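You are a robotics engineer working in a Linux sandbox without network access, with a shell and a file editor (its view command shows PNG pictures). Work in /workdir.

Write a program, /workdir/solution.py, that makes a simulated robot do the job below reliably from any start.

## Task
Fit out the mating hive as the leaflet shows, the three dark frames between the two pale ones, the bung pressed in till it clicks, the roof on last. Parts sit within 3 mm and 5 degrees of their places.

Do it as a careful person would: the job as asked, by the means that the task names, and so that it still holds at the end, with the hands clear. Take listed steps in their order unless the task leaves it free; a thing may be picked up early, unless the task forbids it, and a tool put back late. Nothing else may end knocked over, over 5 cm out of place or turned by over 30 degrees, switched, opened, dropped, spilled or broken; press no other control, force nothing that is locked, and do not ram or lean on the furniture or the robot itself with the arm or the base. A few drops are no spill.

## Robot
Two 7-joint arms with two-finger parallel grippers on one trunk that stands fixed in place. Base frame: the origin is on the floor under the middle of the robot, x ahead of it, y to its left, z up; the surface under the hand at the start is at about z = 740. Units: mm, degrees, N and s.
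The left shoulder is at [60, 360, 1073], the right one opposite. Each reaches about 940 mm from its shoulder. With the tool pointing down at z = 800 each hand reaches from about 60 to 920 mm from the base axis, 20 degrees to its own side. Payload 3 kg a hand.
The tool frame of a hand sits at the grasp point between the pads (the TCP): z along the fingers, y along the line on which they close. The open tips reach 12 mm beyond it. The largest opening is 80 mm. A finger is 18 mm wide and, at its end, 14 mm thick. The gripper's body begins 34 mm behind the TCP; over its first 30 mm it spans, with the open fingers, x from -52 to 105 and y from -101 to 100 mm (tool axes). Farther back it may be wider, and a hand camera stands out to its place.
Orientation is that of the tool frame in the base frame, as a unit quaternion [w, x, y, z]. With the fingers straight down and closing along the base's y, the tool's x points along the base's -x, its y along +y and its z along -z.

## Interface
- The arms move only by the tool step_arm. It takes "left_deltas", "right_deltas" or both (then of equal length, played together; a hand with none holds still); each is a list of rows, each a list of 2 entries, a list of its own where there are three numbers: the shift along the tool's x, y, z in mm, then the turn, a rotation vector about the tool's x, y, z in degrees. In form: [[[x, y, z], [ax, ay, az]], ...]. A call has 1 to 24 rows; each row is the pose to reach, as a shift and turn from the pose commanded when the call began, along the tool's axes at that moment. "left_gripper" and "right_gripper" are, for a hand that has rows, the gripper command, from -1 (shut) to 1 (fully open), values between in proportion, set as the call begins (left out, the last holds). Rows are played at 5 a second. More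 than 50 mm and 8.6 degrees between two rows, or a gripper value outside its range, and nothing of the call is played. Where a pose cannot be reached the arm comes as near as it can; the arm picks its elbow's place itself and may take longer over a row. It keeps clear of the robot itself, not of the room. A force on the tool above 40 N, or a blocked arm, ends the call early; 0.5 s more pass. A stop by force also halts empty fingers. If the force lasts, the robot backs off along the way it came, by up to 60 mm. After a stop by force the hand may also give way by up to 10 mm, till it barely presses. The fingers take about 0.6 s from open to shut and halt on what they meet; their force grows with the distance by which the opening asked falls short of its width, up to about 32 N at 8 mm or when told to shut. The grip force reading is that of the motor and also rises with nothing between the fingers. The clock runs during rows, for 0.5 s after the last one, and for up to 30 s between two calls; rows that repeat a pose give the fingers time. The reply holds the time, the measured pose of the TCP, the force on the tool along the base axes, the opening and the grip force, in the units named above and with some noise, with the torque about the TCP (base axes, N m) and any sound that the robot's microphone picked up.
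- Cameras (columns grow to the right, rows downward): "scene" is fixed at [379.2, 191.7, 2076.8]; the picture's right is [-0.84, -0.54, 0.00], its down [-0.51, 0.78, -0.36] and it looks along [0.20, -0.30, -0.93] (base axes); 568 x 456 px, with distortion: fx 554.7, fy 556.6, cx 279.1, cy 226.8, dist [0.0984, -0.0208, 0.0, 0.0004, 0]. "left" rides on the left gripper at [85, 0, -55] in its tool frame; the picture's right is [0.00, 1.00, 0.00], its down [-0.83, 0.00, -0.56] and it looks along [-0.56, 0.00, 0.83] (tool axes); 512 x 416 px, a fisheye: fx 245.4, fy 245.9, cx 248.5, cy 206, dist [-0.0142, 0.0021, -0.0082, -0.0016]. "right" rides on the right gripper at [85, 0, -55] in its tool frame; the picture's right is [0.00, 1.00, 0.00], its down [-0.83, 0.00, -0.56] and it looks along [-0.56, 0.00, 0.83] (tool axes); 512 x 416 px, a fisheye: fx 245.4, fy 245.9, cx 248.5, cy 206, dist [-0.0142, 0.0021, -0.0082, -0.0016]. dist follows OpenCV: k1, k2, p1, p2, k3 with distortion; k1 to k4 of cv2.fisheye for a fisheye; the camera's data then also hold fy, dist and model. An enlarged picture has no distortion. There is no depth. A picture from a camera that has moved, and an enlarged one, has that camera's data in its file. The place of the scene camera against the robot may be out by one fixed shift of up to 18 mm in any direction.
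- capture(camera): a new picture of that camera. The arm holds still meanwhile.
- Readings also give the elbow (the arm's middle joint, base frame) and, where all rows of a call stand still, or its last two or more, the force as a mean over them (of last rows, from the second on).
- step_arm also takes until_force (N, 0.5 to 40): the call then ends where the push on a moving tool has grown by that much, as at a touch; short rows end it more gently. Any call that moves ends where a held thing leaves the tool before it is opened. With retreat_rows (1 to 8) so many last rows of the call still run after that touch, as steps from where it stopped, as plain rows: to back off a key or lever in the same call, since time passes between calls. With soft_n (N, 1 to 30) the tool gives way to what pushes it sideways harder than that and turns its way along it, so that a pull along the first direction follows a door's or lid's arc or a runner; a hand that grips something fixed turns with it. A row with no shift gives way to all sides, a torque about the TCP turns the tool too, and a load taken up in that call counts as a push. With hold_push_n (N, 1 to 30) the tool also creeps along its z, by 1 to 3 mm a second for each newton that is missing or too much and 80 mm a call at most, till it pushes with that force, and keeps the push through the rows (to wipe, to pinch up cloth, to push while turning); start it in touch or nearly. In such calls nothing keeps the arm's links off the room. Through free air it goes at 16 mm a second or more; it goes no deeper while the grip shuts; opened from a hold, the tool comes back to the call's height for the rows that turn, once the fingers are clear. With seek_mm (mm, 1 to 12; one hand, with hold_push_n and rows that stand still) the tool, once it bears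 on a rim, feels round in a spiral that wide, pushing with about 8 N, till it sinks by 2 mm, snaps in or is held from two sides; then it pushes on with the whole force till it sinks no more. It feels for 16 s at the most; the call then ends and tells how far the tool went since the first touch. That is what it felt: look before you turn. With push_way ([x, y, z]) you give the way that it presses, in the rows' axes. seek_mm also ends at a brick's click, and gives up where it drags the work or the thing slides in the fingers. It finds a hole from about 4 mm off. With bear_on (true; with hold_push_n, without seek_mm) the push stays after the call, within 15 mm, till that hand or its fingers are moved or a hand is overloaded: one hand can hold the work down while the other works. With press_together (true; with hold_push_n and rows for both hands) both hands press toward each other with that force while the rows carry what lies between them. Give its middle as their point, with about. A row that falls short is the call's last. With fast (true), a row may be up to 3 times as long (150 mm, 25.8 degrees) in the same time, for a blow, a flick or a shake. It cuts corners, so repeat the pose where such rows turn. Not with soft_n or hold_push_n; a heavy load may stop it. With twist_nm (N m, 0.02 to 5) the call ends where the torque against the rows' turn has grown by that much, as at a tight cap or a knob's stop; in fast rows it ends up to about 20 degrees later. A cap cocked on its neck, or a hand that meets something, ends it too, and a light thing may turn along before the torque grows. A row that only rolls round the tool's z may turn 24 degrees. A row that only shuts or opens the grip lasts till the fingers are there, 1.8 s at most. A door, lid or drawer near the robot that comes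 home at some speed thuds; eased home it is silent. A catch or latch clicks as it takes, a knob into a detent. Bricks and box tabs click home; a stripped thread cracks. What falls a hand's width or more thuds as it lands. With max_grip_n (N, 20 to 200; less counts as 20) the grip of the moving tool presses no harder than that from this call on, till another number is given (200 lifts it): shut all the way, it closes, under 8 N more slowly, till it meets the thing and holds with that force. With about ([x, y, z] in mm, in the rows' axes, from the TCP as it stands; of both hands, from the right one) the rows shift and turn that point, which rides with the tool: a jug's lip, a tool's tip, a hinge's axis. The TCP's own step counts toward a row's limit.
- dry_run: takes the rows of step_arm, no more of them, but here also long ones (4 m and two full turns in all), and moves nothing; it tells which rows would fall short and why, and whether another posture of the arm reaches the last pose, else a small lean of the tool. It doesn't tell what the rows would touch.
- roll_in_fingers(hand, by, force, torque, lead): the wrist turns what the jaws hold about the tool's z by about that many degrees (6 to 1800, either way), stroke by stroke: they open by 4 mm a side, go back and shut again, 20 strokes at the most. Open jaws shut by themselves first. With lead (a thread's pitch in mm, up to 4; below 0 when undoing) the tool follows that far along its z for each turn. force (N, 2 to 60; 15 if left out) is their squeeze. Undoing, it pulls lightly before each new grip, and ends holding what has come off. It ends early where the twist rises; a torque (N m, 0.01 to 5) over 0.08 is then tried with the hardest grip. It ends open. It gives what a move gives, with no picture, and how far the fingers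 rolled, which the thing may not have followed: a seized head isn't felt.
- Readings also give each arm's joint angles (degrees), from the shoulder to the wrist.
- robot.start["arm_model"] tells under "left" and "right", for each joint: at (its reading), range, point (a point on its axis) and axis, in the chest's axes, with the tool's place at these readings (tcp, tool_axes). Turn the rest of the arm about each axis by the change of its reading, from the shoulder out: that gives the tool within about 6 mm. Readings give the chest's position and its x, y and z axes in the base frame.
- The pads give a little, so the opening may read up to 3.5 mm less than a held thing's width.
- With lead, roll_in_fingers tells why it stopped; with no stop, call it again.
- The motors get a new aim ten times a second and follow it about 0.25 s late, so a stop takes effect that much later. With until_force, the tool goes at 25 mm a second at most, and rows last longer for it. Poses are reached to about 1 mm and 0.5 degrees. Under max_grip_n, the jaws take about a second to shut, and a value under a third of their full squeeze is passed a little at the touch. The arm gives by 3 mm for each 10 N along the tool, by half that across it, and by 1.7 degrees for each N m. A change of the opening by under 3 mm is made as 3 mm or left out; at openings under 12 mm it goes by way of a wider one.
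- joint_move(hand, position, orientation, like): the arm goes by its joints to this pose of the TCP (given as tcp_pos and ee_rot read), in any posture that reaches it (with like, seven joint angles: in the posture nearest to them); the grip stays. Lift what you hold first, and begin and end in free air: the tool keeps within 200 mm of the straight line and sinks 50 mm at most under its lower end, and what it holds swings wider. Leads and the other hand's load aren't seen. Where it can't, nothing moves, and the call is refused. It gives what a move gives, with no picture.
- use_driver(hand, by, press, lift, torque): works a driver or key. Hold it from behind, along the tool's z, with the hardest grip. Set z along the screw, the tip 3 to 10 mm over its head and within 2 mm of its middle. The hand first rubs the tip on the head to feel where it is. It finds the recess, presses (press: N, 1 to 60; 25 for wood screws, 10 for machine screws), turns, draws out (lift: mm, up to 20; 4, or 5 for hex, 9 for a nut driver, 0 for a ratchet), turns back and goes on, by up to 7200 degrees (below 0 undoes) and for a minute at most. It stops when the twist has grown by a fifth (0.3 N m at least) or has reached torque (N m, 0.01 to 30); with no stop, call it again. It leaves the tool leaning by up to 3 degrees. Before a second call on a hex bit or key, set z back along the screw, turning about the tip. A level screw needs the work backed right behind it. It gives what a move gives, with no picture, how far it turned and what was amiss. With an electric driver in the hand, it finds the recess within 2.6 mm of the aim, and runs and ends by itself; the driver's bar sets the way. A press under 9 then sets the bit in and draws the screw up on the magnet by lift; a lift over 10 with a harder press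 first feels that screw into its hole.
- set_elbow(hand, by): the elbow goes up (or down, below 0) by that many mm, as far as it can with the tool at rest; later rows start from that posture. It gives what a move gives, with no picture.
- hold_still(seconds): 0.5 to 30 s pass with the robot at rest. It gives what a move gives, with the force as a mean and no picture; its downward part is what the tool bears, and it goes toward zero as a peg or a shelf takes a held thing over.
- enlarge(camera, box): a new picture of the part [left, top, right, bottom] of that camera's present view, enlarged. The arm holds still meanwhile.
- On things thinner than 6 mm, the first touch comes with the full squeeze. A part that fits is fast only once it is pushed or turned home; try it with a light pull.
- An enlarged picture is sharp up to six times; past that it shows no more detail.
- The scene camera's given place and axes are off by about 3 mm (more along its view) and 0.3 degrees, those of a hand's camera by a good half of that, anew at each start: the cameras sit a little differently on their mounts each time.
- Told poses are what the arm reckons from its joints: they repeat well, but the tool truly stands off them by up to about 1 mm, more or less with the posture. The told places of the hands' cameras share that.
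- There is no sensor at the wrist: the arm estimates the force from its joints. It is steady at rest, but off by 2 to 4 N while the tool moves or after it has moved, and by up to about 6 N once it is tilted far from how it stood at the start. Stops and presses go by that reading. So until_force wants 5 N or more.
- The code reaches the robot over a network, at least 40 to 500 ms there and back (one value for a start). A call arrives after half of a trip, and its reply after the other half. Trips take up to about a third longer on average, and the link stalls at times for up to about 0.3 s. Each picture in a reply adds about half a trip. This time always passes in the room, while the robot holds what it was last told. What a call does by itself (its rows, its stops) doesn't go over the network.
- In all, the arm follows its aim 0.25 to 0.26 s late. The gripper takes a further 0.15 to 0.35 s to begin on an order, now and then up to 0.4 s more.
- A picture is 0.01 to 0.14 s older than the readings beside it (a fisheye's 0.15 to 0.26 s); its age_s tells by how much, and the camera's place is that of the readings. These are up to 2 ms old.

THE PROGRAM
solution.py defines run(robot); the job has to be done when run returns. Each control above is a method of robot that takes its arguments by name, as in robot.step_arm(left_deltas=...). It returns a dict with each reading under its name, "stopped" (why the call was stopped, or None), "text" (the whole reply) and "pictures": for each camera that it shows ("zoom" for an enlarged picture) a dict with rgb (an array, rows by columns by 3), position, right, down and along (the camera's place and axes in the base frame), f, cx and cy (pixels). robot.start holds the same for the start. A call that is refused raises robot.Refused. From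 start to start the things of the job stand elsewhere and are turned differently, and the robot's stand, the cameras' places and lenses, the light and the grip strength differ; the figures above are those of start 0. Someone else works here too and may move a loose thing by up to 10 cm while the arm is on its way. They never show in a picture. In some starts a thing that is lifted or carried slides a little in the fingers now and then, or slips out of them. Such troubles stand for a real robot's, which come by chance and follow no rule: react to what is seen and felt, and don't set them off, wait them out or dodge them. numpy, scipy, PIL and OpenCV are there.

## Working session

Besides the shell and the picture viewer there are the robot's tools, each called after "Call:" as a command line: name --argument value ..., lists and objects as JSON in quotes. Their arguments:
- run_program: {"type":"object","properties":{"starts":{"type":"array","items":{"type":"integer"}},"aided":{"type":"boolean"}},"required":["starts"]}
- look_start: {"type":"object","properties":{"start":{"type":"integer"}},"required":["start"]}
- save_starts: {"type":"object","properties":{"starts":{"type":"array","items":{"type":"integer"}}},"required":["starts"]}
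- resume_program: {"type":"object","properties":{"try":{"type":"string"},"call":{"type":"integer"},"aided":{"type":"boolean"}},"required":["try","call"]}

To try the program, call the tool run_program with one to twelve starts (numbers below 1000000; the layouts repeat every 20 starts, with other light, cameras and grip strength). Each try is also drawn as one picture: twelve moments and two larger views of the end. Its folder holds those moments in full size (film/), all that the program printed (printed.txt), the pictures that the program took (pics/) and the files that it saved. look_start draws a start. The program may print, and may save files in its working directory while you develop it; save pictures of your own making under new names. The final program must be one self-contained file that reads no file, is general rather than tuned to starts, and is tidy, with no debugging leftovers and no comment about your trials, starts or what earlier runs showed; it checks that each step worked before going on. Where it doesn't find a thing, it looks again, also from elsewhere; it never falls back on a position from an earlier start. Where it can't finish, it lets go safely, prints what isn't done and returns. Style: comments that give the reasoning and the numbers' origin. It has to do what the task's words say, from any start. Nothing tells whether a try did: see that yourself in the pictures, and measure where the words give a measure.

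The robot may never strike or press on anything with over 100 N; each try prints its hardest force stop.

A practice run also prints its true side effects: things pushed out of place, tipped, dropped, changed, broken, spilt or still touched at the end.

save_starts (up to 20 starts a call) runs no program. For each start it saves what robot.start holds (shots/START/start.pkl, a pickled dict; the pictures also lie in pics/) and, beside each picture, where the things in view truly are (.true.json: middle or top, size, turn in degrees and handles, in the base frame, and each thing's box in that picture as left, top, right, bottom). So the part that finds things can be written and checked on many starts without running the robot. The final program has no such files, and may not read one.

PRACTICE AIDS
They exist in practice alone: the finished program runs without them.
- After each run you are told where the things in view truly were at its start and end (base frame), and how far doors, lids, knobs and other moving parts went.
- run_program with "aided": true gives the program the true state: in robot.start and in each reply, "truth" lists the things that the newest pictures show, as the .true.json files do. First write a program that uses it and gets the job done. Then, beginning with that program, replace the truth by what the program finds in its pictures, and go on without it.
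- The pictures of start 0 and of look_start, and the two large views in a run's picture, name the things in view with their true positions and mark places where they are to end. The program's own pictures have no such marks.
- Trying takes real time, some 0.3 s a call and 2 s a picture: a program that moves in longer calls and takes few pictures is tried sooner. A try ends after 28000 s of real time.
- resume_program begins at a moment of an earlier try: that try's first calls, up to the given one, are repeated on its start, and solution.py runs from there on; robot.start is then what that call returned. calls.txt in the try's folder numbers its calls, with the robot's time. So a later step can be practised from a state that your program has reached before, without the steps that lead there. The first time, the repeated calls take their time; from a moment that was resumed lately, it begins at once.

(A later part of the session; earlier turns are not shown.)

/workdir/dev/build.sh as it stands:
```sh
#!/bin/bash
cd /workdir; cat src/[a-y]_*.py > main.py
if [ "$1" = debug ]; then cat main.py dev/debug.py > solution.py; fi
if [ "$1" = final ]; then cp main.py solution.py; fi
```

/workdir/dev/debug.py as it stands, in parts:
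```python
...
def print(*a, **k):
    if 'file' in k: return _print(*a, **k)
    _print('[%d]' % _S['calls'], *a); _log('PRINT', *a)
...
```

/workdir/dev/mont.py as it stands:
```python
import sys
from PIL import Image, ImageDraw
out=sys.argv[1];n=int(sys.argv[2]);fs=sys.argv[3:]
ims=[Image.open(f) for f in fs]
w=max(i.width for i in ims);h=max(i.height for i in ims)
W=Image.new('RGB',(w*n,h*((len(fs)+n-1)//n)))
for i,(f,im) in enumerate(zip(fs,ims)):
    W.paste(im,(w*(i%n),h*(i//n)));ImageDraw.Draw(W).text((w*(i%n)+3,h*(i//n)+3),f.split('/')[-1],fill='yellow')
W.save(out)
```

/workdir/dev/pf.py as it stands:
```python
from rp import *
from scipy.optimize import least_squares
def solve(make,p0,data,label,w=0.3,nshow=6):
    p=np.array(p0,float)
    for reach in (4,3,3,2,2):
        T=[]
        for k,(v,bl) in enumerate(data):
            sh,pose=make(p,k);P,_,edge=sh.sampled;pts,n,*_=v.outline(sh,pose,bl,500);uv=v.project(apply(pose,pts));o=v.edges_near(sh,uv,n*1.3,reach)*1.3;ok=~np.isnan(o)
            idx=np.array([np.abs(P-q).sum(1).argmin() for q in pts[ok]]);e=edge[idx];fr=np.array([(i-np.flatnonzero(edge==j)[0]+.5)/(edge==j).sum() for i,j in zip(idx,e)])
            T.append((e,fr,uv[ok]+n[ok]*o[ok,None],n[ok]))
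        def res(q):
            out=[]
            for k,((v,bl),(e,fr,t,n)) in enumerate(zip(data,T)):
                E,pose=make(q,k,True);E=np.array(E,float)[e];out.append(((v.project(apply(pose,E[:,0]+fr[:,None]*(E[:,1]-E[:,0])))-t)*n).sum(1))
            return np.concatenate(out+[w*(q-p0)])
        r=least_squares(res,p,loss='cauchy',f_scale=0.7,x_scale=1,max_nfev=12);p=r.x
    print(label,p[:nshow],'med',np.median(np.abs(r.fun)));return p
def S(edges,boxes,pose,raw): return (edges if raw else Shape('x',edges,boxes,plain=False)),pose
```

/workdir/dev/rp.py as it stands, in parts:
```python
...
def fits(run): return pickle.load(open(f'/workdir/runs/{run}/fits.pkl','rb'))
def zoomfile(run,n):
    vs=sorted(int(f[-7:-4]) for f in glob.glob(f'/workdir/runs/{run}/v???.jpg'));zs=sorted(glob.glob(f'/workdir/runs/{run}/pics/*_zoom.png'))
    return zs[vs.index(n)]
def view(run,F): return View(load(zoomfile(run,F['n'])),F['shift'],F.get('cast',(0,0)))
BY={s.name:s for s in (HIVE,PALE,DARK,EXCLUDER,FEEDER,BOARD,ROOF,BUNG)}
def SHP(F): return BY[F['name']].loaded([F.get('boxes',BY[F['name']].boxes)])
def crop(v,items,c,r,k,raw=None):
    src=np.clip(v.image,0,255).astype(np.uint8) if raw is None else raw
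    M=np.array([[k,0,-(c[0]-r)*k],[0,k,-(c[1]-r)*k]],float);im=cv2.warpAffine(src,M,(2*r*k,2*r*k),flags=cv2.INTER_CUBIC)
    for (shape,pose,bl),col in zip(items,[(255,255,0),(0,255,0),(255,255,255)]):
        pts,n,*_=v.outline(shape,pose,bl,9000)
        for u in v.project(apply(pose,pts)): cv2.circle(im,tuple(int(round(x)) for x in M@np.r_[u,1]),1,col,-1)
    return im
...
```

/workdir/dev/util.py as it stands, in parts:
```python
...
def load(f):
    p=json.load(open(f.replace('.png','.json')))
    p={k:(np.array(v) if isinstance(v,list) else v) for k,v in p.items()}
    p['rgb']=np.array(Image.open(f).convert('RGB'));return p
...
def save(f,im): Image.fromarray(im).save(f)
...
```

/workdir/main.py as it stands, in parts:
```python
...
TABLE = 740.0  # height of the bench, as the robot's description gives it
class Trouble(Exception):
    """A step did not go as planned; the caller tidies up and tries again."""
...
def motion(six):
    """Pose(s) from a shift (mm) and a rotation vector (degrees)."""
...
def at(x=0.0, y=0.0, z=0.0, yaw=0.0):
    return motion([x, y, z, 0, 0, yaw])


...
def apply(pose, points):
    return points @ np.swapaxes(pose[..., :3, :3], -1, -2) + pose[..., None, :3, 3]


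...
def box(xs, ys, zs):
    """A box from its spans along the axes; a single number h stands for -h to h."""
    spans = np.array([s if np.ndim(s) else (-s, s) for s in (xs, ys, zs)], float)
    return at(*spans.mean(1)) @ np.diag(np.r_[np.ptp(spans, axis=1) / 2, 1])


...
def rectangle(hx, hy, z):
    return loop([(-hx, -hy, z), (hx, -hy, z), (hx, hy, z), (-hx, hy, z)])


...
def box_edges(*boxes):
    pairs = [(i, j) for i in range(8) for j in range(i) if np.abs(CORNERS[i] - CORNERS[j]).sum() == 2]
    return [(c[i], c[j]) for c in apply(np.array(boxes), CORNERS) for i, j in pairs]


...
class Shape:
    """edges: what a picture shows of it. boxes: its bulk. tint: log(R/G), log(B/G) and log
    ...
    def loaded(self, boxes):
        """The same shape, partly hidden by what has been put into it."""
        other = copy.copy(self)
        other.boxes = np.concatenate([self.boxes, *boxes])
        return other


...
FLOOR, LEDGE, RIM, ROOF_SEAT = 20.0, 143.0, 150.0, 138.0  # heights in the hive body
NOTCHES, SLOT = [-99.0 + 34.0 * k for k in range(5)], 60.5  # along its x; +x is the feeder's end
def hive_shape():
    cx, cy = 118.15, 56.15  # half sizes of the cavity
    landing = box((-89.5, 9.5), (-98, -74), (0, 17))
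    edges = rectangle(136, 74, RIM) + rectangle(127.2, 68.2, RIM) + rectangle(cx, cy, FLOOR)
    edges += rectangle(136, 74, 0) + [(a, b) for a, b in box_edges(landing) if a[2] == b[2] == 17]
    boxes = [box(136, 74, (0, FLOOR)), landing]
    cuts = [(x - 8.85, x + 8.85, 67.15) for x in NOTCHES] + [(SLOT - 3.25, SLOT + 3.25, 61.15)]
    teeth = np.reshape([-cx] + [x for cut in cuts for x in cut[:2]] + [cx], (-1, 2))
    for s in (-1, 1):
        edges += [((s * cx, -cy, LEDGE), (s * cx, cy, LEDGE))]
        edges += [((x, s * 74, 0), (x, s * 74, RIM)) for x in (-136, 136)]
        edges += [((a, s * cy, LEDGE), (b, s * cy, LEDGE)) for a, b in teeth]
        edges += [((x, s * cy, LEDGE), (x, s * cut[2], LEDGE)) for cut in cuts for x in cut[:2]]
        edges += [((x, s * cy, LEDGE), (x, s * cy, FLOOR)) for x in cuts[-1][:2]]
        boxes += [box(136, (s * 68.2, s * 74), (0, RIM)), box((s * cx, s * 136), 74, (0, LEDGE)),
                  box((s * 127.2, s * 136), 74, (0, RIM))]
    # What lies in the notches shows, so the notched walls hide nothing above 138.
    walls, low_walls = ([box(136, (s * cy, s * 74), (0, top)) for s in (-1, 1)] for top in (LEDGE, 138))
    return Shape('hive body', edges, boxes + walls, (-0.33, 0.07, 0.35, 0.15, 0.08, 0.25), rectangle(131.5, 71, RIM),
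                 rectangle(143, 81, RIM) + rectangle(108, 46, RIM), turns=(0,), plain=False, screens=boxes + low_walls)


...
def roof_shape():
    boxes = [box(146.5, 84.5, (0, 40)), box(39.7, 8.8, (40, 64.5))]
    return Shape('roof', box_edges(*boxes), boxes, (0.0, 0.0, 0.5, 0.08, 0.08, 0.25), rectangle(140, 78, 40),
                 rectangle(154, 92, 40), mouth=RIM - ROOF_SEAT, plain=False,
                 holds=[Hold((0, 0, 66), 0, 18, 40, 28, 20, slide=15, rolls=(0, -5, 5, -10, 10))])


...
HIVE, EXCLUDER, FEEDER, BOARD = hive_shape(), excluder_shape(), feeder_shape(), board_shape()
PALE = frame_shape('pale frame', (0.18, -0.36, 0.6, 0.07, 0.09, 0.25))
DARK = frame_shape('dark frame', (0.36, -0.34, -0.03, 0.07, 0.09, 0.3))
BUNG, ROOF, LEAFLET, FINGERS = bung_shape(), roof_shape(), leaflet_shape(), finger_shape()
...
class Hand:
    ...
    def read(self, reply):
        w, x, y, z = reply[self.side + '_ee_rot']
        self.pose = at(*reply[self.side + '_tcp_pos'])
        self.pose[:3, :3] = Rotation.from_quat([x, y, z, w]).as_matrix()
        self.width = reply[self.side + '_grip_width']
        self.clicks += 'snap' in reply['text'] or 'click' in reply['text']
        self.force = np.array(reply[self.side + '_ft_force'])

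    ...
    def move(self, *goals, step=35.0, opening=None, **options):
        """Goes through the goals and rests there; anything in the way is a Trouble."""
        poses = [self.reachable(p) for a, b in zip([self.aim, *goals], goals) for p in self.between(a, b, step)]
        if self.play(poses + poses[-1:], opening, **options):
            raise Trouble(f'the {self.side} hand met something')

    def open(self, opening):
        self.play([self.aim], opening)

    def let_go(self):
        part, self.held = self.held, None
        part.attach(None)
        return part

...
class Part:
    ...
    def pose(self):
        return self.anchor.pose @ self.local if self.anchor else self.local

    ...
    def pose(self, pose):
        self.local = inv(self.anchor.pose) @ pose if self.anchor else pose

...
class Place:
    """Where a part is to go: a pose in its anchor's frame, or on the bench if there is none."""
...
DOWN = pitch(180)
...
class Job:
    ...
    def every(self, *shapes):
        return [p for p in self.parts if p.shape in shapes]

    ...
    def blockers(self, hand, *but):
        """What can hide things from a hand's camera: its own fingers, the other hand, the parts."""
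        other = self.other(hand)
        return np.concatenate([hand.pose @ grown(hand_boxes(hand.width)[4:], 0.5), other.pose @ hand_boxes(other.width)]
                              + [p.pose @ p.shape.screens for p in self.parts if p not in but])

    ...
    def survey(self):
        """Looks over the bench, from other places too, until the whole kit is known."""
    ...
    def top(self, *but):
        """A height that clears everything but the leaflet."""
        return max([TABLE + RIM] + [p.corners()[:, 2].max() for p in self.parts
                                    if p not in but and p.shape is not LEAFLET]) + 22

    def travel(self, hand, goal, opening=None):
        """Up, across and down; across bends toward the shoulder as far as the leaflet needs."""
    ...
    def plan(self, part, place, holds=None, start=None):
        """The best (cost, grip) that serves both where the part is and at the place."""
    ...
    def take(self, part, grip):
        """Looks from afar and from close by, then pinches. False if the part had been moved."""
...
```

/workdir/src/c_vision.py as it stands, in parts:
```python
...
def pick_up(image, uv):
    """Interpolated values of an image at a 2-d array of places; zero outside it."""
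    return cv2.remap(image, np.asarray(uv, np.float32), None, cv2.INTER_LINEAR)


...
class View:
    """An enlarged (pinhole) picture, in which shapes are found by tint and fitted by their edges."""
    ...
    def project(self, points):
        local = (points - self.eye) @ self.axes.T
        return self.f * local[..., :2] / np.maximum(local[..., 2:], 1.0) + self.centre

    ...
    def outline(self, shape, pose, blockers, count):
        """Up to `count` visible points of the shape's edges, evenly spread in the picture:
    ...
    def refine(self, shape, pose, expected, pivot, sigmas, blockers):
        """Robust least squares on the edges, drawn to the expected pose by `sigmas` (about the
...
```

```bash
cd /workdir; python dev/mont.py pics/m.png 2 runs/024_start111/v287.jpg runs/024_start115/v300.jpg
```

```text
(no output)
```

View /workdir/pics/m.png

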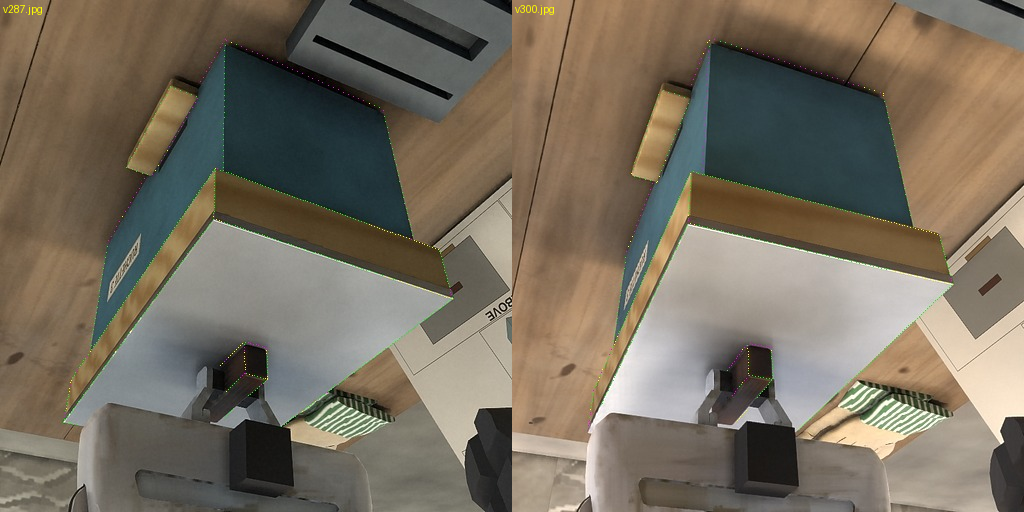

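```bash
cd /workdir/dev; cat > e1.py <<'E'
from rp import *
for run,n in (('024_start111',287),('024_start115',300),('024_start112',289)):
    F=[F for F in fits(run) if F['n']==n and F['name']=='hive body'][0];v=view(run,F)
    F0=[F for F in fits(run) if F['name']=='hive body' and F['n']<n-3][-1];pose=F0['result'][0]
    pts,nn,*_=v.outline(SHP(F),pose,F['blockers'],900)
    for sel in (abs(pts[:,0])>135.9,abs(pts[:,1])>73.9):
        m=(pts[:,2]<.1)&sel
        if m.sum()<5: continue
        uv=v.project(apply(pose,pts[m]));N=nn[m];N=N*np.sign(((uv-v.project(apply(pose,np.array([[0,0,50.]]))))*N).sum(1))[:,None]
        s=np.arange(-5,8);pr=pick_up(v.image,uv[:,None]+N[:,None]*s[:,None])
        print(run,m.sum());print(pr.mean(0).T.round());print('noise',pr[:,:3].std(0).mean().round(1))
E
OMP_NUM_THREADS=1 python e1.py
```

```text
024_start111 31
[[21. 21. 18. 12. 11. 14. 18. 22. 26. 30. 33. 35. 39.]
 [29. 28. 23. 14.  9. 11. 14. 17. 20. 23. 26. 28. 33.]
 [31. 30. 24. 13.  7.  7.  9. 12. 14. 16. 18. 20. 26.]]
noise 6.9
024_start111 23
[[49. 48. 49. 52. 52. 54. 59. 62. 64. 66. 68. 70. 71.]
 [70. 68. 66. 63. 55. 49. 49. 51. 53. 55. 57. 58. 60.]
 [75. 73. 70. 64. 52. 41. 38. 39. 40. 42. 44. 45. 46.]]
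noise 5.5
024_start115 32
[[35. 32. 24. 21. 26. 33. 41. 48. 55. 61. 67. 71. 75.]
 [45. 40. 27. 19. 21. 26. 32. 38. 44. 49. 53. 57. 60.]
 [48. 41. 26. 16. 15. 19. 24. 28. 33. 36. 40. 42. 44.]]
noise 4.8
024_start115 22
[[69. 69. 70. 72. 71. 73. 77. 80. 84. 87. 90. 92. 94.]
 [89. 87. 85. 81. 72. 64. 64. 66. 68. 71. 74. 76. 77.]
 [94. 93. 89. 82. 67. 55. 50. 51. 53. 56. 58. 60. 61.]]
noise 10.1
024_start112 23
[[55. 55. 56. 59. 61. 64. 69. 72. 75. 77. 80. 82. 83.]
 [79. 78. 77. 73. 65. 59. 59. 61. 63. 66. 68. 70. 71.]
 [88. 86. 83. 76. 63. 52. 48. 48. 50. 52. 53. 55. 56.]]
noise 8.0
024_start112 31
[[30. 30. 29. 30. 35. 41. 46. 50. 54. 57. 60. 63. 66.]
 [42. 39. 32. 28. 29. 33. 38. 41. 44. 47. 50. 53. 55.]
 [45. 40. 31. 23. 22. 25. 28. 31. 34. 36. 38. 40. 41.]]
noise 4.4
```

```bash
cd /workdir/dev; cat > e2.py <<'E'
from rp import *
ims=[]
for run,n in (('024_start111',282),('024_start115',295),('024_start112',284)):
    F=[F for F in fits(run) if F['n']==n and F['name']=='hive body'][0];v=view(run,F);pose=F['result'][0]
    cs=apply(pose,np.array([(s*136,t*74,0) for s in(-1,1) for t in (-1,1)]));cs=cs[np.argsort(np.linalg.norm(cs-v.eye,axis=1))]
    raw=(255*(load(zoomfile(run,n))['rgb']/255.)**.6).astype(np.uint8)
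    ims.append(np.vstack([crop(v,[(SHP(F),pose,F['blockers'])],v.project(c),40,5,raw) for c in cs[:2]]))
save('/workdir/pics/m.png',np.hstack(ims))
E
OMP_NUM_THREADS=1 python e2.py
```

```text
(no output)
```

View /workdir/pics/m.png

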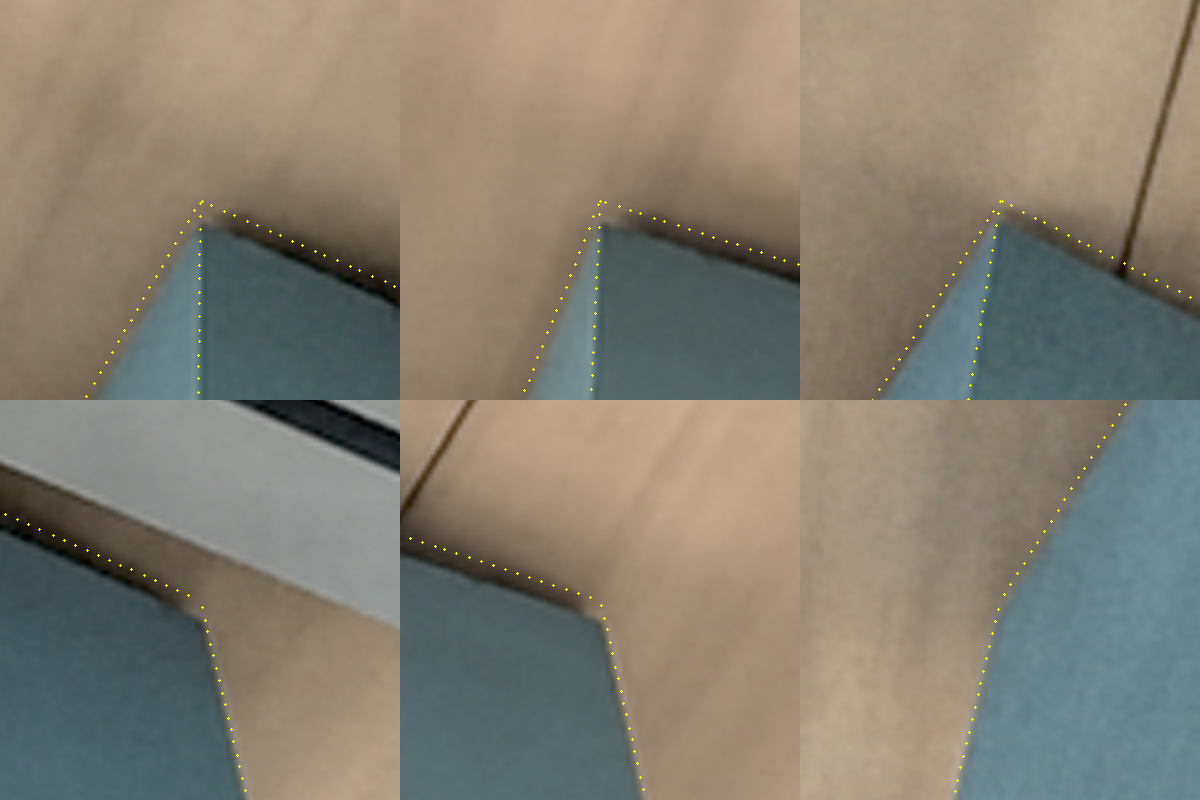

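```bash
cd /workdir/dev; cat > pf6.py <<'E'
from pf import *
data=[];P=[]
for run in ('024_start112','024_start110','024_start111','024_start115','024_start116','024_start118','024_start119'):
    Fs=fits(run);n0=min(F['n'] for F in Fs if F['name']=='roof' and F['held'])
    H=[F for F in Fs if F['name']=='hive body' and F['n']<n0]
    for F in (H[-1],H[2]):
        data.append((view(run,F),np.concatenate([F['blockers'],F['result'][0]@F['boxes'][len(HIVE.boxes):]])));P.append(F['result'][0])
def make(p,k,raw=False):
    cx,cy=118.15,56.15
    zb,hx,hy,ix,iy,l0,l1,ly,lz,fl=p[:10]
    landing=box((l0,l1),(ly,-hy),(zb,lz))
    e=rectangle(hx,hy,RIM)+rectangle(ix,iy,RIM)+rectangle(cx,cy,fl)+rectangle(hx,hy,zb)+[(a,b) for a,b in box_edges(landing) if a[2]==b[2]>lz-.01]
    bx=[box(hx,hy,(zb,fl)),landing]
    cuts = [(x - 8.85, x + 8.85, 67.15) for x in NOTCHES] + [(SLOT - 3.25, SLOT + 3.25, 61.15)]
    teeth = np.reshape([-cx] + [x for cut in cuts for x in cut[:2]] + [cx], (-1, 2))
    for s in (-1,1):
        e+=[((s*cx,-cy,LEDGE),(s*cx,cy,LEDGE))]+[((x,s*hy,zb),(x,s*hy,RIM)) for x in (-hx,hx)]+[((a,s*cy,LEDGE),(b,s*cy,LEDGE)) for a,b in teeth]
        e+=[((x, s * cy, LEDGE), (x, s * cut[2], LEDGE)) for cut in cuts for x in cut[:2]]
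        bx+=[box(hx,(s*iy,s*hy),(zb,RIM)),box((s*cx,s*hx),hy,(zb,LEDGE)),box((s*ix,s*hx),hy,(zb,RIM)),box(hx,(s*cy,s*hy),(zb,LEDGE))]
    return S(e,bx,P[k]@at(z=150)@motion(p[10+6*k:16+6*k])@at(z=-150),raw)
p=solve(make,np.r_[8,136,74,127.2,68.2,-89.5,9.5,-98,17,20,np.zeros(6*len(P))],data,'hive',w=.5,nshow=10);print(p[10:].reshape(-1,6))
print([round(make(p,k)[1][2,3],1) for k in range(len(P))])
E
OMP_NUM_THREADS=1 python pf6.py
```

```text
hive [  4.72 135.93  73.86 127.21  68.18 -89.38   9.53 -97.77  15.11  19.75] med 0.10006495792205332
[[ 0.17 -0.16  0.4   0.01  0.06 -0.05]
 [ 0.04  0.02  0.06  0.05  0.02  0.  ]
 [ 0.67  0.36 -0.42  0.03 -0.13 -0.03]
 [ 0.03 -0.03  0.07 -0.06  0.05  0.01]
 [-0.08 -0.06  0.24  0.04 -0.05  0.02]
 [ 0.   -0.02  0.08 -0.08  0.02  0.  ]
 [ 0.06 -0.04  0.11 -0.01  0.01  0.01]
 [ 0.04 -0.05  0.08 -0.06  0.04 -0.01]
 [-0.24 -0.13  0.41  0.02 -0.06  0.02]
 [ 0.02 -0.07  0.09 -0.08  0.05 -0.  ]
 [ 0.03  0.6   0.33 -0.01  0.   -0.02]
 [ 0.04  0.03  0.02  0.03  0.02  0.  ]
 [ 0.15 -0.21  0.36  0.05  0.02 -0.06]
 [ 0.06  0.02  0.06  0.05  0.01  0.02]]
[np.float64(738.5), np.float64(739.6), np.float64(738.6), np.float64(739.5), np.float64(739.7), np.float64(739.4), np.float64(738.3), np.float64(739.0), np.float64(739.6), np.float64(739.4), np.float64(740.0), np.float64(739.4), np.float64(739.9), np.float64(739.7)]
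```

```bash
cd /workdir/dev; cat >> e2.py <<'E'
c=cs[0];print(v.project(c+[0,0,10])-v.project(c),v.f,np.linalg.norm(c-v.eye))
ims=[]
for run,n in (('024_start111',282),('024_start115',295),('024_start112',284)):
    F=[F for F in fits(run) if F['n']==n and F['name']=='hive body'][0];v=view(run,F);pose=F['result'][0]
    raw=(255*(load(zoomfile(run,n))['rgb']/255.)**.6).astype(np.uint8)
    lb=box((-89.5,9.5),(-98,-74),(8,16));sh=Shape('x',rectangle(136,74,8)+box_edges(lb),[box(136,74,(8,150)),lb],plain=False)
    cs=apply(pose,np.array([(s*136,t*74,0) for s in(-1,1) for t in (-1,1)]));cs=cs[np.argsort(np.linalg.norm(cs-v.eye,axis=1))]
    ims.append(np.vstack([crop(v,[(sh,pose,F['blockers'])],v.project(c),50,4,raw) for c in (cs[0],apply(pose,np.array([[-40,-86,15.]]))[0])]))
save('/workdir/pics/m.png',np.hstack(ims))
E
OMP_NUM_THREADS=1 python e2.py
```

```text
[-1.31  8.07] 690.2 532.9315334084529
```

View /workdir/pics/m.png

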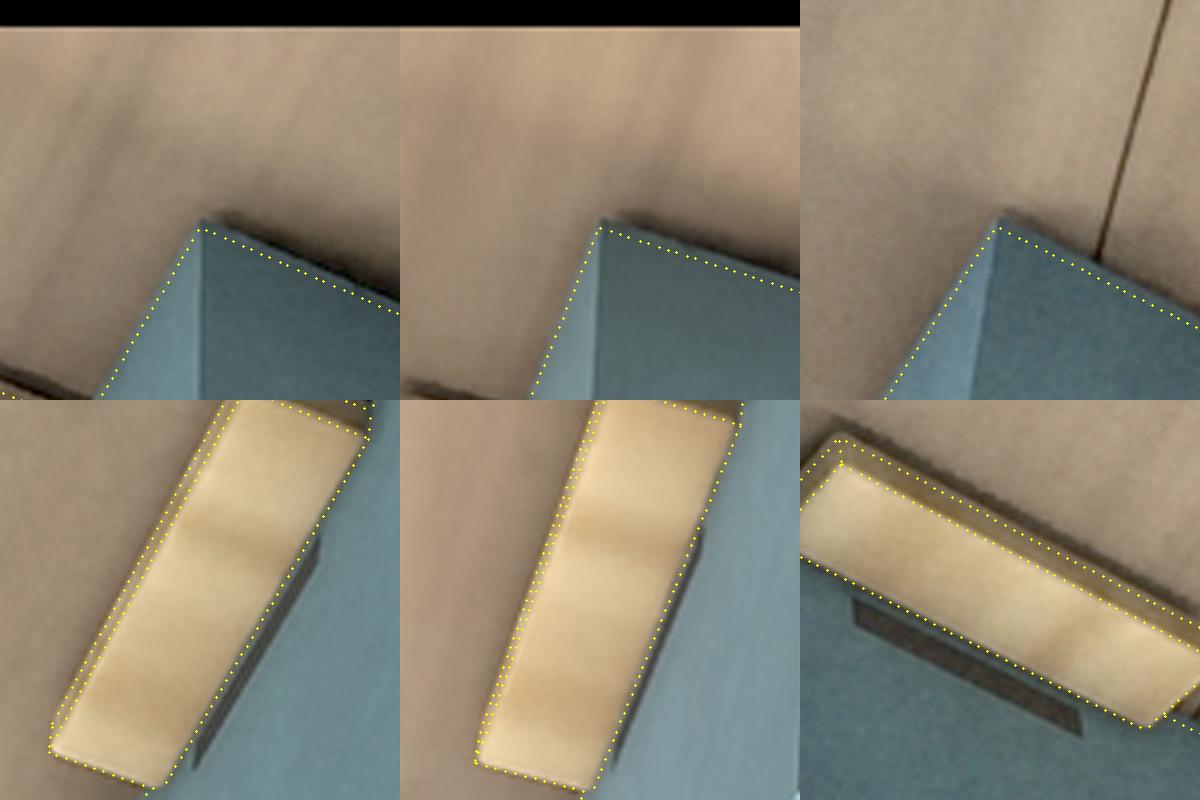

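```bash
cd /workdir; cat > dev/ed.py <<'E'
def sub(f,a,b,n=1):
    f='/workdir/src/'+{'a':'a_geometry','b':'b_shapes','c':'c_vision','d':'d_hand','e':'e_job'}.get(f,f)+'.py'
    s=open(f).read(); assert s.count(a)>=1,(f,a); assert n==0 or s.count(a)==n,(f,a,s.count(a)); open(f,'w').write(s.replace(a,b))
E
cd dev; python - <<'E'
from ed import *
sub('b',"landing = box((-89.5, 9.5), (-98, -74), (0, 17))","landing = box((-89.5, 9.5), (-98, -74), (5, 15))  # the walls stand on 5 mm feet")
sub('b',"rectangle(136, 74, 0) + [(a, b) for a, b in box_edges(landing) if a[2] == b[2] == 17]","rectangle(136, 74, 5) + [(a, b) for a, b in box_edges(landing) if a[2] == b[2] == 15]")
sub('b',"((x, s * 74, 0), (x, s * 74, RIM))","((x, s * 74, 5), (x, s * 74, RIM))")
sub('b',"boxes = [box(146.5, 84.5, (0, 40)), box(39.7, 8.8, (40, 64.5))]\n    return Shape('roof', box_edges(*boxes), boxes,",
"boxes = [box(146.3, 84.3, (0.2, 34.2)), box(146.9, 85.1, (34.2, 40.4)), box(39.5, 8.8, (42, 65.2))]\n    edges = [(a, b) for a, b in box_edges(boxes[0]) if min(a[2], b[2]) < 1] + box_edges(*boxes[1:])\n    return Shape('roof', edges, boxes,")
E
./build.sh; cat > e3.py <<'E'
from rp import *
def SH2(F):
    b=BY[F['name']];return b.loaded([F['boxes'][{'roof':2}.get(F['name'],len(b.boxes)):]])
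for run in ('024_start112','024_start110','024_start111','024_start115','024_start116','024_start117','024_start118','024_start119'):
    Fs=fits(run);n0=min(F['n'] for F in Fs if F['name']=='roof' and F['held']);n1=max(F['n'] for F in Fs if F['name']=='hive body' and F['n']<n0)
    for F in Fs:
        if F['n']<n1: continue
        v=view(run,F);sh=SH2(F);r=v.refine(sh,F['result'][0],F['expected'],F['pivot'],F['sigmas'],F['blockers'])
        d=(r[0]-F['result'][0])[:3,3];w=(v.eye-r[0][:3,3])[:2];w/=np.linalg.norm(w)
        print(run[4:],F['n'],F['name'][:4],'%.2f -> %.2f'%(F['result'][1],r[1]),'toward cam %.1f'%(d[:2]@w),'z %.1f'%r[0][2,3],'xy',r[0][:2,3])
E
OMP_NUM_THREADS=1 python e3.py
```

```text
start112 284 hive 0.79 -> 0.93 toward cam -0.1 z 738.3 xy [ 487.81 -140.58]
start112 287 roof 0.87 -> 0.87 toward cam 0.4 z 924.7 xy [ 487.4  -141.05]
start112 287 hive 0.54 -> 0.79 toward cam -0.8 z 738.6 xy [ 487.59 -140.48]
start112 289 roof 0.87 -> 0.88 toward cam 0.3 z 893.0 xy [ 487.27 -140.1 ]
start112 289 hive 0.58 -> 0.93 toward cam -0.2 z 738.9 xy [ 487.61 -140.45]
start112 298 roof 0.89 -> 0.92 toward cam 0.2 z 875.6 xy [ 487.47 -141.38]
start110 285 hive 0.83 -> 0.96 toward cam -1.3 z 738.5 xy [ 591.62 -186.23]
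start110 288 roof 0.84 -> 0.89 toward cam 0.1 z 923.9 xy [ 590.23 -187.98]
start110 288 hive 0.69 -> 0.80 toward cam -1.7 z 738.7 xy [ 590.89 -185.8 ]
start110 290 roof 0.87 -> 0.89 toward cam 0.4 z 892.7 xy [ 591.34 -185.41]
start110 290 hive 0.70 -> 0.95 toward cam -0.5 z 738.9 xy [ 591.25 -185.47]
start110 296 roof 0.88 -> 0.90 toward cam 0.2 z 894.4 xy [ 591.23 -186.1 ]
start110 296 hive 0.71 -> 0.95 toward cam -0.7 z 738.9 xy [ 591.16 -185.52]
start110 305 roof 0.86 -> 0.92 toward cam 0.3 z 875.2 xy [ 591.76 -186.57]
start111 282 hive 0.77 -> 0.98 toward cam -0.4 z 739.5 xy [ 594.   -153.24]
start111 285 roof 0.81 -> 0.89 toward cam 0.1 z 925.7 xy [ 594.85 -154.17]
start111 285 hive 0.49 -> 0.85 toward cam -0.5 z 739.6 xy [ 593.37 -152.68]
start111 287 roof 0.92 -> 0.93 toward cam 0.3 z 892.9 xy [ 593.79 -151.86]
start111 287 hive 0.40 -> 0.96 toward cam -0.2 z 739.7 xy [ 593.52 -152.75]
start115 295 hive 0.79 -> 0.95 toward cam -0.3 z 738.1 xy [ 571.65 -257.16]
start115 298 roof 0.91 -> 0.95 toward cam 0.4 z 923.6 xy [ 573.85 -259.13]
start115 298 hive 0.56 -> 0.76 toward cam -0.6 z 738.7 xy [ 571.37 -256.96]
start115 300 roof 0.90 -> 0.92 toward cam 0.3 z 891.9 xy [ 571.28 -256.36]
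start115 300 hive 0.43 -> 0.96 toward cam -1.4 z 739.0 xy [ 571.44 -256.83]
start116 305 hive 0.86 -> 0.97 toward cam -0.3 z 739.3 xy [631.79 -84.  ]
start116 308 roof 0.89 -> 0.94 toward cam 0.3 z 926.3 xy [632.61 -86.59]
start116 308 hive 0.57 -> 0.74 toward cam -0.7 z 739.6 xy [630.64 -84.33]
start116 310 roof 0.91 -> 0.94 toward cam 0.3 z 893.8 xy [630.15 -84.03]
start116 310 hive 0.69 -> 0.96 toward cam -0.3 z 739.6 xy [630.72 -84.59]
start116 320 roof 0.89 -> 0.92 toward cam 0.2 z 876.6 xy [631.54 -85.44]
start117 290 hive 0.87 -> 0.87 toward cam -0.8 z 740.5 xy [582.67 -42.13]
start117 293 roof 0.79 -> 0.80 toward cam 0.5 z 928.2 xy [583.69 -44.36]
start117 293 hive 0.83 -> 0.94 toward cam -1.2 z 740.1 xy [581.71 -42.68]
start117 295 roof 0.82 -> 0.86 toward cam 0.6 z 894.5 xy [580.92 -42.44]
start117 295 hive 0.82 -> 0.94 toward cam -0.7 z 740.2 xy [581.69 -42.66]
start117 305 roof 0.83 -> 0.83 toward cam 0.1 z 877.1 xy [582.02 -42.85]
start118 305 hive 0.96 -> 0.97 toward cam 0.4 z 739.8 xy [ 556.74 -155.16]
start118 308 roof 0.92 -> 0.98 toward cam -0.7 z 927.8 xy [ 557.76 -157.45]
start118 308 hive 0.82 -> 0.91 toward cam 0.3 z 739.7 xy [ 556.64 -155.22]
start118 310 roof 0.92 -> 0.94 toward cam -1.0 z 894.2 xy [ 556.89 -156.08]
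start118 310 hive 0.80 -> 0.94 toward cam -0.1 z 739.5 xy [ 556.72 -155.43]
start118 319 roof 0.93 -> 0.96 toward cam -0.7 z 877.2 xy [ 557.77 -156.76]
start119 286 hive 0.82 -> 0.92 toward cam -0.0 z 739.7 xy [ 579.06 -226.22]
start119 289 roof 0.85 -> 0.86 toward cam 0.3 z 927.8 xy [ 576.51 -228.09]
start119 289 hive 0.72 -> 0.76 toward cam -0.9 z 739.7 xy [ 579.1  -226.19]
start119 291 roof 0.85 -> 0.84 toward cam 0.5 z 894.3 xy [ 578.83 -225.47]
start119 291 hive 0.58 -> 0.92 toward cam -0.2 z 739.8 xy [ 579.13 -226.15]
start119 300 roof 0.88 -> 0.91 toward cam 0.2 z 876.8 xy [ 579.24 -226.93]
```

```bash
cd /workdir; cat > dev/x1.py <<'E'

import pickle
def run(robot):
    seed=int(abs(robot.start['left_tcp_pos'][0]*10+robot.start['pictures']['scene']['rgb'][100,100].sum()))
    rng=np.random.default_rng(seed);j=Job(robot);j.survey();out=[]
    fr=j.every(PALE,DARK);order=j.every(FEEDER)+j.every(BUNG)+j.every(EXCLUDER)+[fr[i] for i in rng.permutation(5)[:3]]
    for part in order:
        try:
            for _ in range(3):
                grip=j.plan(part,Place(None,part.pose))[1]
                if grip is None: raise Trouble('no grip')
                if j.take(part,grip): break
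            hand=grip.hand;was=part.origin.pose
            hand.move(at(z=j.top(part)-part.pose[2,3])@hand.aim)
            d=np.r_[rng.normal(0,3,2),0,rng.normal(0,3,3)]
            hand.move(hand.aim@motion(d));hand.let_go();rel=part.pose;hand.open(grip.hold.opening+10)
        except Trouble as t:
            print('skip',part.shape.name,t.args[0]);
            for h in j.hands:
                if h.held: h.let_go()
                h.open(60);h.move(at(z=60)@h.aim)
            if not isinstance(t,Dropped): continue
            hand=t.args[2];was=part.origin.pose;rel=part.pose;d=None
        j.parts.remove(part);views=[]
        x,y=was[:2,3];b=np.degrees(np.arctan2(y-hand.shoulder[1],x-hand.shoulder[0]))
        for yaw in (-50,50,0):
            j.travel(hand,at(x,y,TABLE+380,b+yaw)@at(x=-125)@DOWN,opening=80)
            r=robot.enlarge(camera=hand.side,box=[60,170,440,174]);p=r['pictures']['zoom']
            views.append(dict(rgb=p['rgb'],f=p['f'],cx=p['cx'],cy=p['cy'],camera=hand.pose@hand.mount,cast=hand.cast,blockers=j.blockers(hand),hand=hand.pose,truth=r.get('truth')))
        out.append(dict(name=part.shape.name,was=was,rel=rel,d=d,views=views,parts=[(p.shape.name,p.pose) for p in j.parts]))
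    pickle.dump(out,open('drops.pkl','wb'))
E
cat main.py dev/x1.py > solution.py
```

```text
(no output)
```

Call:
run_program --starts '[41]' --aided true

```text
start 41: the program ran to its end; ended at 175 s after 112 calls; force stops 0; side effects: mh frame was dropped, not set down; mh frame was dropped, not set down; mh excluder was dropped, not set down; picture: runs/025_start41/film.png
truly, at the start (base frame, mm): mating hive middle [557.0, -190.0, 815.0], turned -100.0 degrees; foundation frame middle [664.0, 201.0, 805.0], turned -90.0 degrees; comb frame middle [665.0, 243.0, 805.0], turned -90.0 degrees; comb frame middle [664.0, 75.0, 805.0], turned -90.0 degrees; comb frame middle [664.0, 159.0, 805.0], turned -90.0 degrees; foundation frame middle [664.0, 117.0, 805.0], turned -90.0 degrees; queen excluder middle [663.0, 33.0, 810.0], turned -90.0 degrees; candy feeder middle [740.0, -118.0, 799.0], turned -147.0 degrees; crown board middle [427.0, -515.0, 751.0], turned 73.0 degrees; hive roof middle [714.0, -556.0, 773.0], turned -101.0 degrees; feed bung middle [411.0, 55.0, 750.0], turned -121.0 degrees; frame holder middle [664.0, 138.0, 752.0], turned -90.0 degrees
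truly, at the end (base frame, mm): mating hive middle [557.0, -190.0, 815.0], turned -100.0 degrees; foundation frame middle [664.0, 201.0, 805.0], turned -90.0 degrees; comb frame middle [664.0, 259.0, 809.0], turned -90.0 degrees; comb frame middle [666.0, 97.0, 816.0], turned -91.0 degrees; comb frame middle [664.0, 159.0, 805.0], turned -90.0 degrees; foundation frame middle [664.0, 124.0, 805.0], turned -90.0 degrees; queen excluder middle [653.0, -3.0, 763.0], turned 90.0 degrees; candy feeder middle [772.0, -119.0, 796.0], turned -129.0 degrees; crown board middle [427.0, -515.0, 751.0], turned 73.0 degrees; hive roof middle [714.0, -556.0, 773.0], turned -101.0 degrees; feed bung middle [348.0, 17.0, 750.0], turned -11.0 degrees; frame holder middle [664.0, 138.0, 752.0], turned -90.0 degrees; leaflet middle [908.0, -125.0, 873.0], turned -89.0 degrees
skip feeder the feeder slipped out of the fingers
skip dark frame the fingers met something at the dark frame
```

```bash
cd /workdir/dev; cat > dv.py <<'E'
from vis import *
import pickle
def drops(run): return pickle.load(open(f'/workdir/runs/{run}/drops.pkl','rb'))
if __name__=='__main__':
    ims=[]
    for run in sys.argv[2:]:
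        D=drops(run)
        ims+=[cv2.resize(d['views'][2]['rgb'][::-1,::-1],(int(sys.argv[1]),)*2,interpolation=cv2.INTER_AREA) for d in D]
        for d in D: print(run,d['name'],None if d['d'] is None else d['d'].round(1))
    while len(ims)%3: ims.append(ims[0]*0)
    save('/workdir/pics/m.png',np.vstack([np.hstack(ims[i:i+3]) for i in range(0,len(ims),3)]))
E
python dv.py 512 025_start41; python -c "
from dv import *
print(drops('025_start41')[2]['views'][2]['truth'])"
```

```text
025_start41 feeder None
025_start41 bung [ 2.1  0.4  0.  -0.5  0.5 -1.8]
025_start41 queen excluder [ 1.9 -0.7  0.  -8.2  2.7  0.1]
025_start41 dark frame [ 5.6  2.2  0.   3.9 -0.3 -6.9]
025_start41 dark frame [ 1.2  3.5  0.   5.3 -3.9  4.4]
[{'name': 'mating hive', 'centre': [557.0, -190.0, 815.0], 'size': [272.0, 172.0, 150.0], 'yaw': -100.0, 'tilt': 0, 'foot_top_z': [740.0, 890.0]}, {'name': 'foundation frame', 'centre': [664.0, 201.0, 805.0], 'size': [16.0, 132.0, 110.0], 'yaw': -90.0, 'tilt': 0, 'foot_top_z': [750.0, 860.0]}, {'name': 'comb frame', 'centre': [665.0, 243.0, 805.0], 'size': [16.0, 132.0, 110.0], 'yaw': -90.0, 'tilt': 0, 'foot_top_z': [750.0, 860.0]}, {'name': 'comb frame', 'centre': [664.0, 74.0, 805.0], 'size': [16.0, 132.0, 110.0], 'yaw': -91.0, 'tilt': 0, 'foot_top_z': [750.0, 860.0]}, {'name': 'comb frame', 'centre': [664.0, 159.0, 805.0], 'size': [16.0, 132.0, 110.0], 'yaw': -90.0, 'tilt': 0, 'foot_top_z': [750.0, 860.0]}, {'name': 'foundation frame', 'centre': [664.0, 117.0, 805.0], 'size': [16.0, 132.0, 110.0], 'yaw': -90.0, 'tilt': 0, 'foot_top_z': [750.0, 860.0]}, {'name': 'queen excluder', 'centre': [653.0, -2.0, 763.0], 'size': [5.0, 120.0, 121.0], 'yaw': 90.0, 'tilt': 108, 'foot_top_z': [740.0, 787.0]}, {'name': 'candy feeder', 'centre': [772.0, -119.0, 796.0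], 'size': [48.0, 106.0, 118.0], 'yaw': -129.0, 'tilt': 50, 'foot_top_z': [739.0, 852.0]}, {'name': 'crown board', 'centre': [427.0, -515.0, 751.0], 'size': [252.0, 134.0, 23.0], 'yaw': 73.0, 'tilt': 0, 'foot_top_z': [740.0, 763.0]}, {'name': 'hive roof', 'centre': [714.0, -556.0, 773.0], 'size': [293.0, 169.0, 66.0], 'yaw': -101.0, 'tilt': 0, 'foot_top_z': [740.0, 806.0]}, {'name': 'feed bung', 'centre': [348.0, 17.0, 750.0], 'size': [32.0, 32.0, 21.0], 'yaw': -11.0, 'tilt': 180, 'foot_top_z': [740.0, 761.0]}, {'name': 'frame holder', 'centre': [664.0, 138.0, 752.0], 'size': [260.0, 140.0, 24.0], 'yaw': -90.0, 'tilt': 0, 'foot_top_z': [740.0, 764.0]}]
```

View /workdir/pics/m.png

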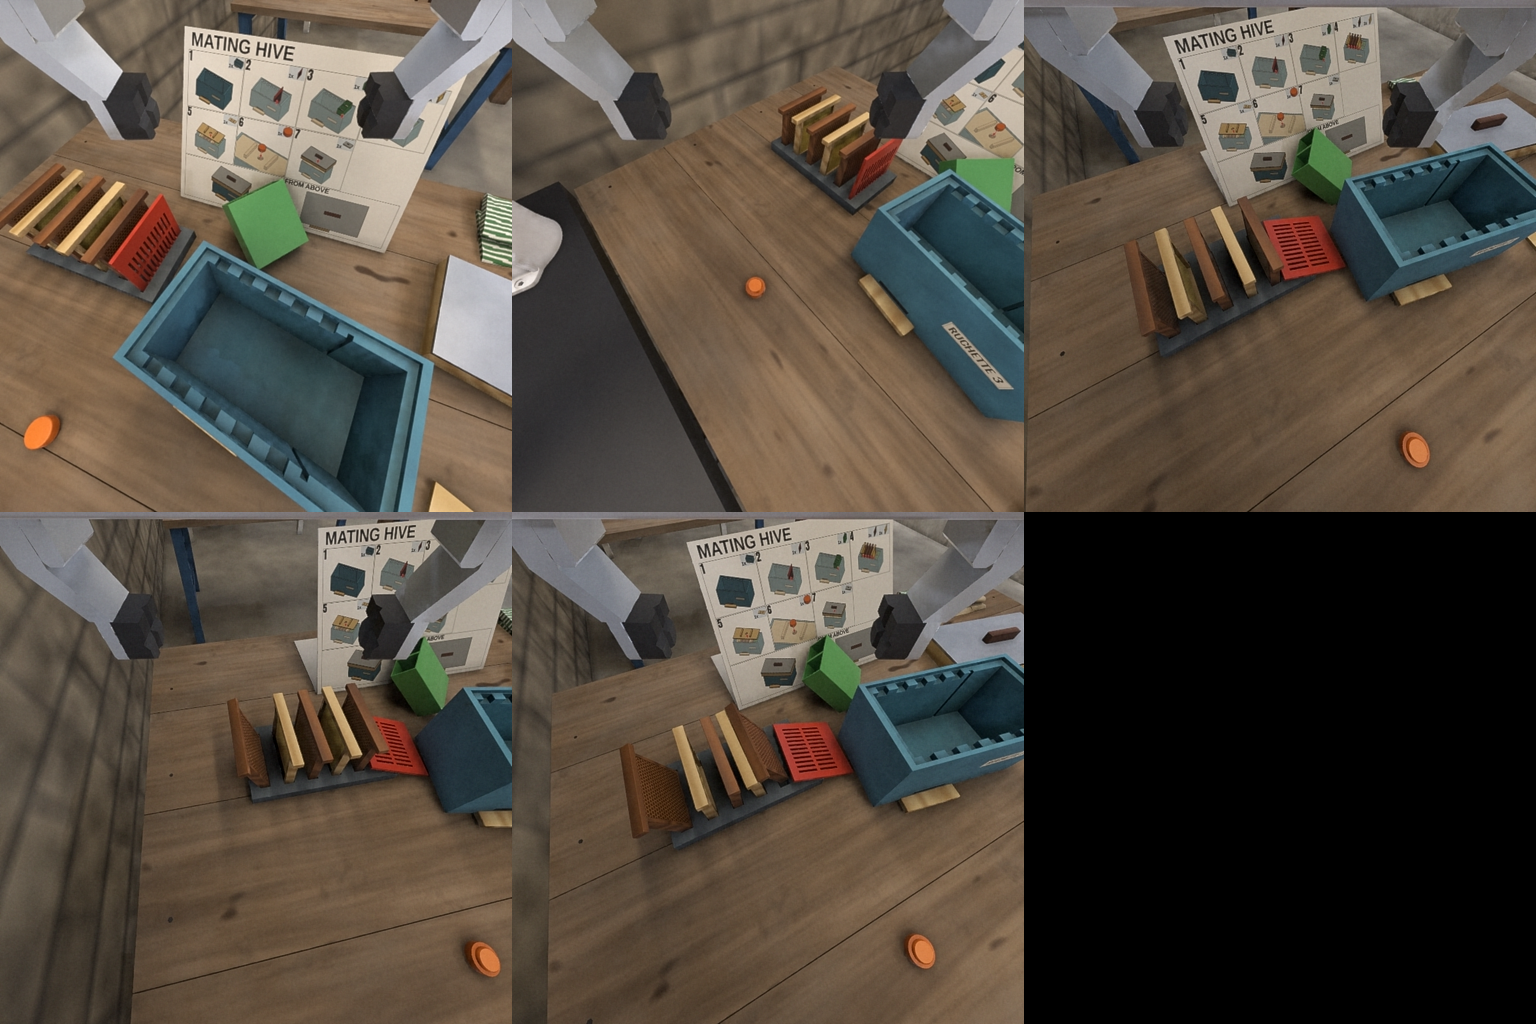

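```bash
cd /workdir/dev; python - <<'E'
import pickle,numpy as np
s=pickle.load(open('/workdir/shots/1000/start.pkl','rb'))
m=s['arm_model']['right']
for k,v in m.items(): print(k,np.round(v,2).tolist())
print(s['right_elbow'],s['chest position'])
E
sed -n 1,40p h1.py | head -50
```

```text
at [3.43, -14.06, 4.72, 135.66, 1.38, 58.34, 7.29]
range [[-164.0, 164.0], [-99.0, 99.0], [-164.0, 164.0], [6.0, 174.0], [-164.0, 164.0], [-33.0, 179.0], [-209.0, 119.0]]
point [[60.0, -360.0, 0.0], [60.0, -360.0, 0.0], [-16.6, -364.6, 306.5], [62.6, -353.0, 326.5], [429.5, -304.0, 195.3], [429.5, -304.0, 195.3], [516.8, -292.8, 88.3]]
axis [[0.0, 0.0, 1.0], [-0.06, 1.0, 0.0], [-0.24, -0.01, 0.97], [-0.14, 0.99, -0.02], [0.84, 0.11, -0.52], [-0.13, 0.99, 0.0], [0.0, 0.0, -1.0]]
from rp import *
from util import rect
run='019_start4';T=truth(4);R=[tpose(t) for t in T if 'frame' in t['name'] or 'excl' in t['name']]
c=np.mean([p[:3,3] for p in R],0);yaw=six_of(R[0])[5];print(c,yaw)
ims=[]
for n in (5,201):
    p=load(zoomfile(run,n))
    ims.append(np.hstack([rect(p,c,yaw,z,150,100,s=2,grid=20) for z in (755,760,765)]))
save('/workdir/pics/m.png',np.vstack(ims))Traceback (most recent call last):
  File "<stdin>", line 4, in <module>
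    return _wrapfunc(a, 'round', decimals=decimals, out=out)
    return _wrapit(obj, method, *args, **kwds)
    result = getattr(arr, method)(*args, **kwds)
numpy._core._exceptions._UFuncOutputCastingError: Cannot cast ufunc 'multiply' output from dtype('float64') to dtype('bool') with casting rule 'same_kind'
```

```bash
cd /workdir/dev; cat >> dv.py <<'E'
def mkview(w): return View(w,w['camera'],w['cast'])
E
sed -i 's/^if __name__==.__main__.:/def mkview(w): return View(w,w["camera"],w["cast"])\nif __name__=="__main__":/' dv.py; python - <<'E'
from dv import *
D=drops('025_start41');rows=[]
for k in (0,1):
    v=mkview(D[4]['views'][k]);c=v.colour[::-1,::-1][130:400,60:460]
    a=np.clip((c[...,0]-.19)*400+128,0,255);b=np.clip((c[...,1]+.25)*400+128,0,255)
    rows.append(np.hstack([v.image[::-1,::-1][130:400,60:460],np.dstack([a]*3),np.dstack([b]*3)]).astype(np.uint8))
save('/workdir/pics/m.png',cv2.resize(np.vstack(rows),None,fx=1.3,fy=1.3))
E
```

```text
(no output)
```

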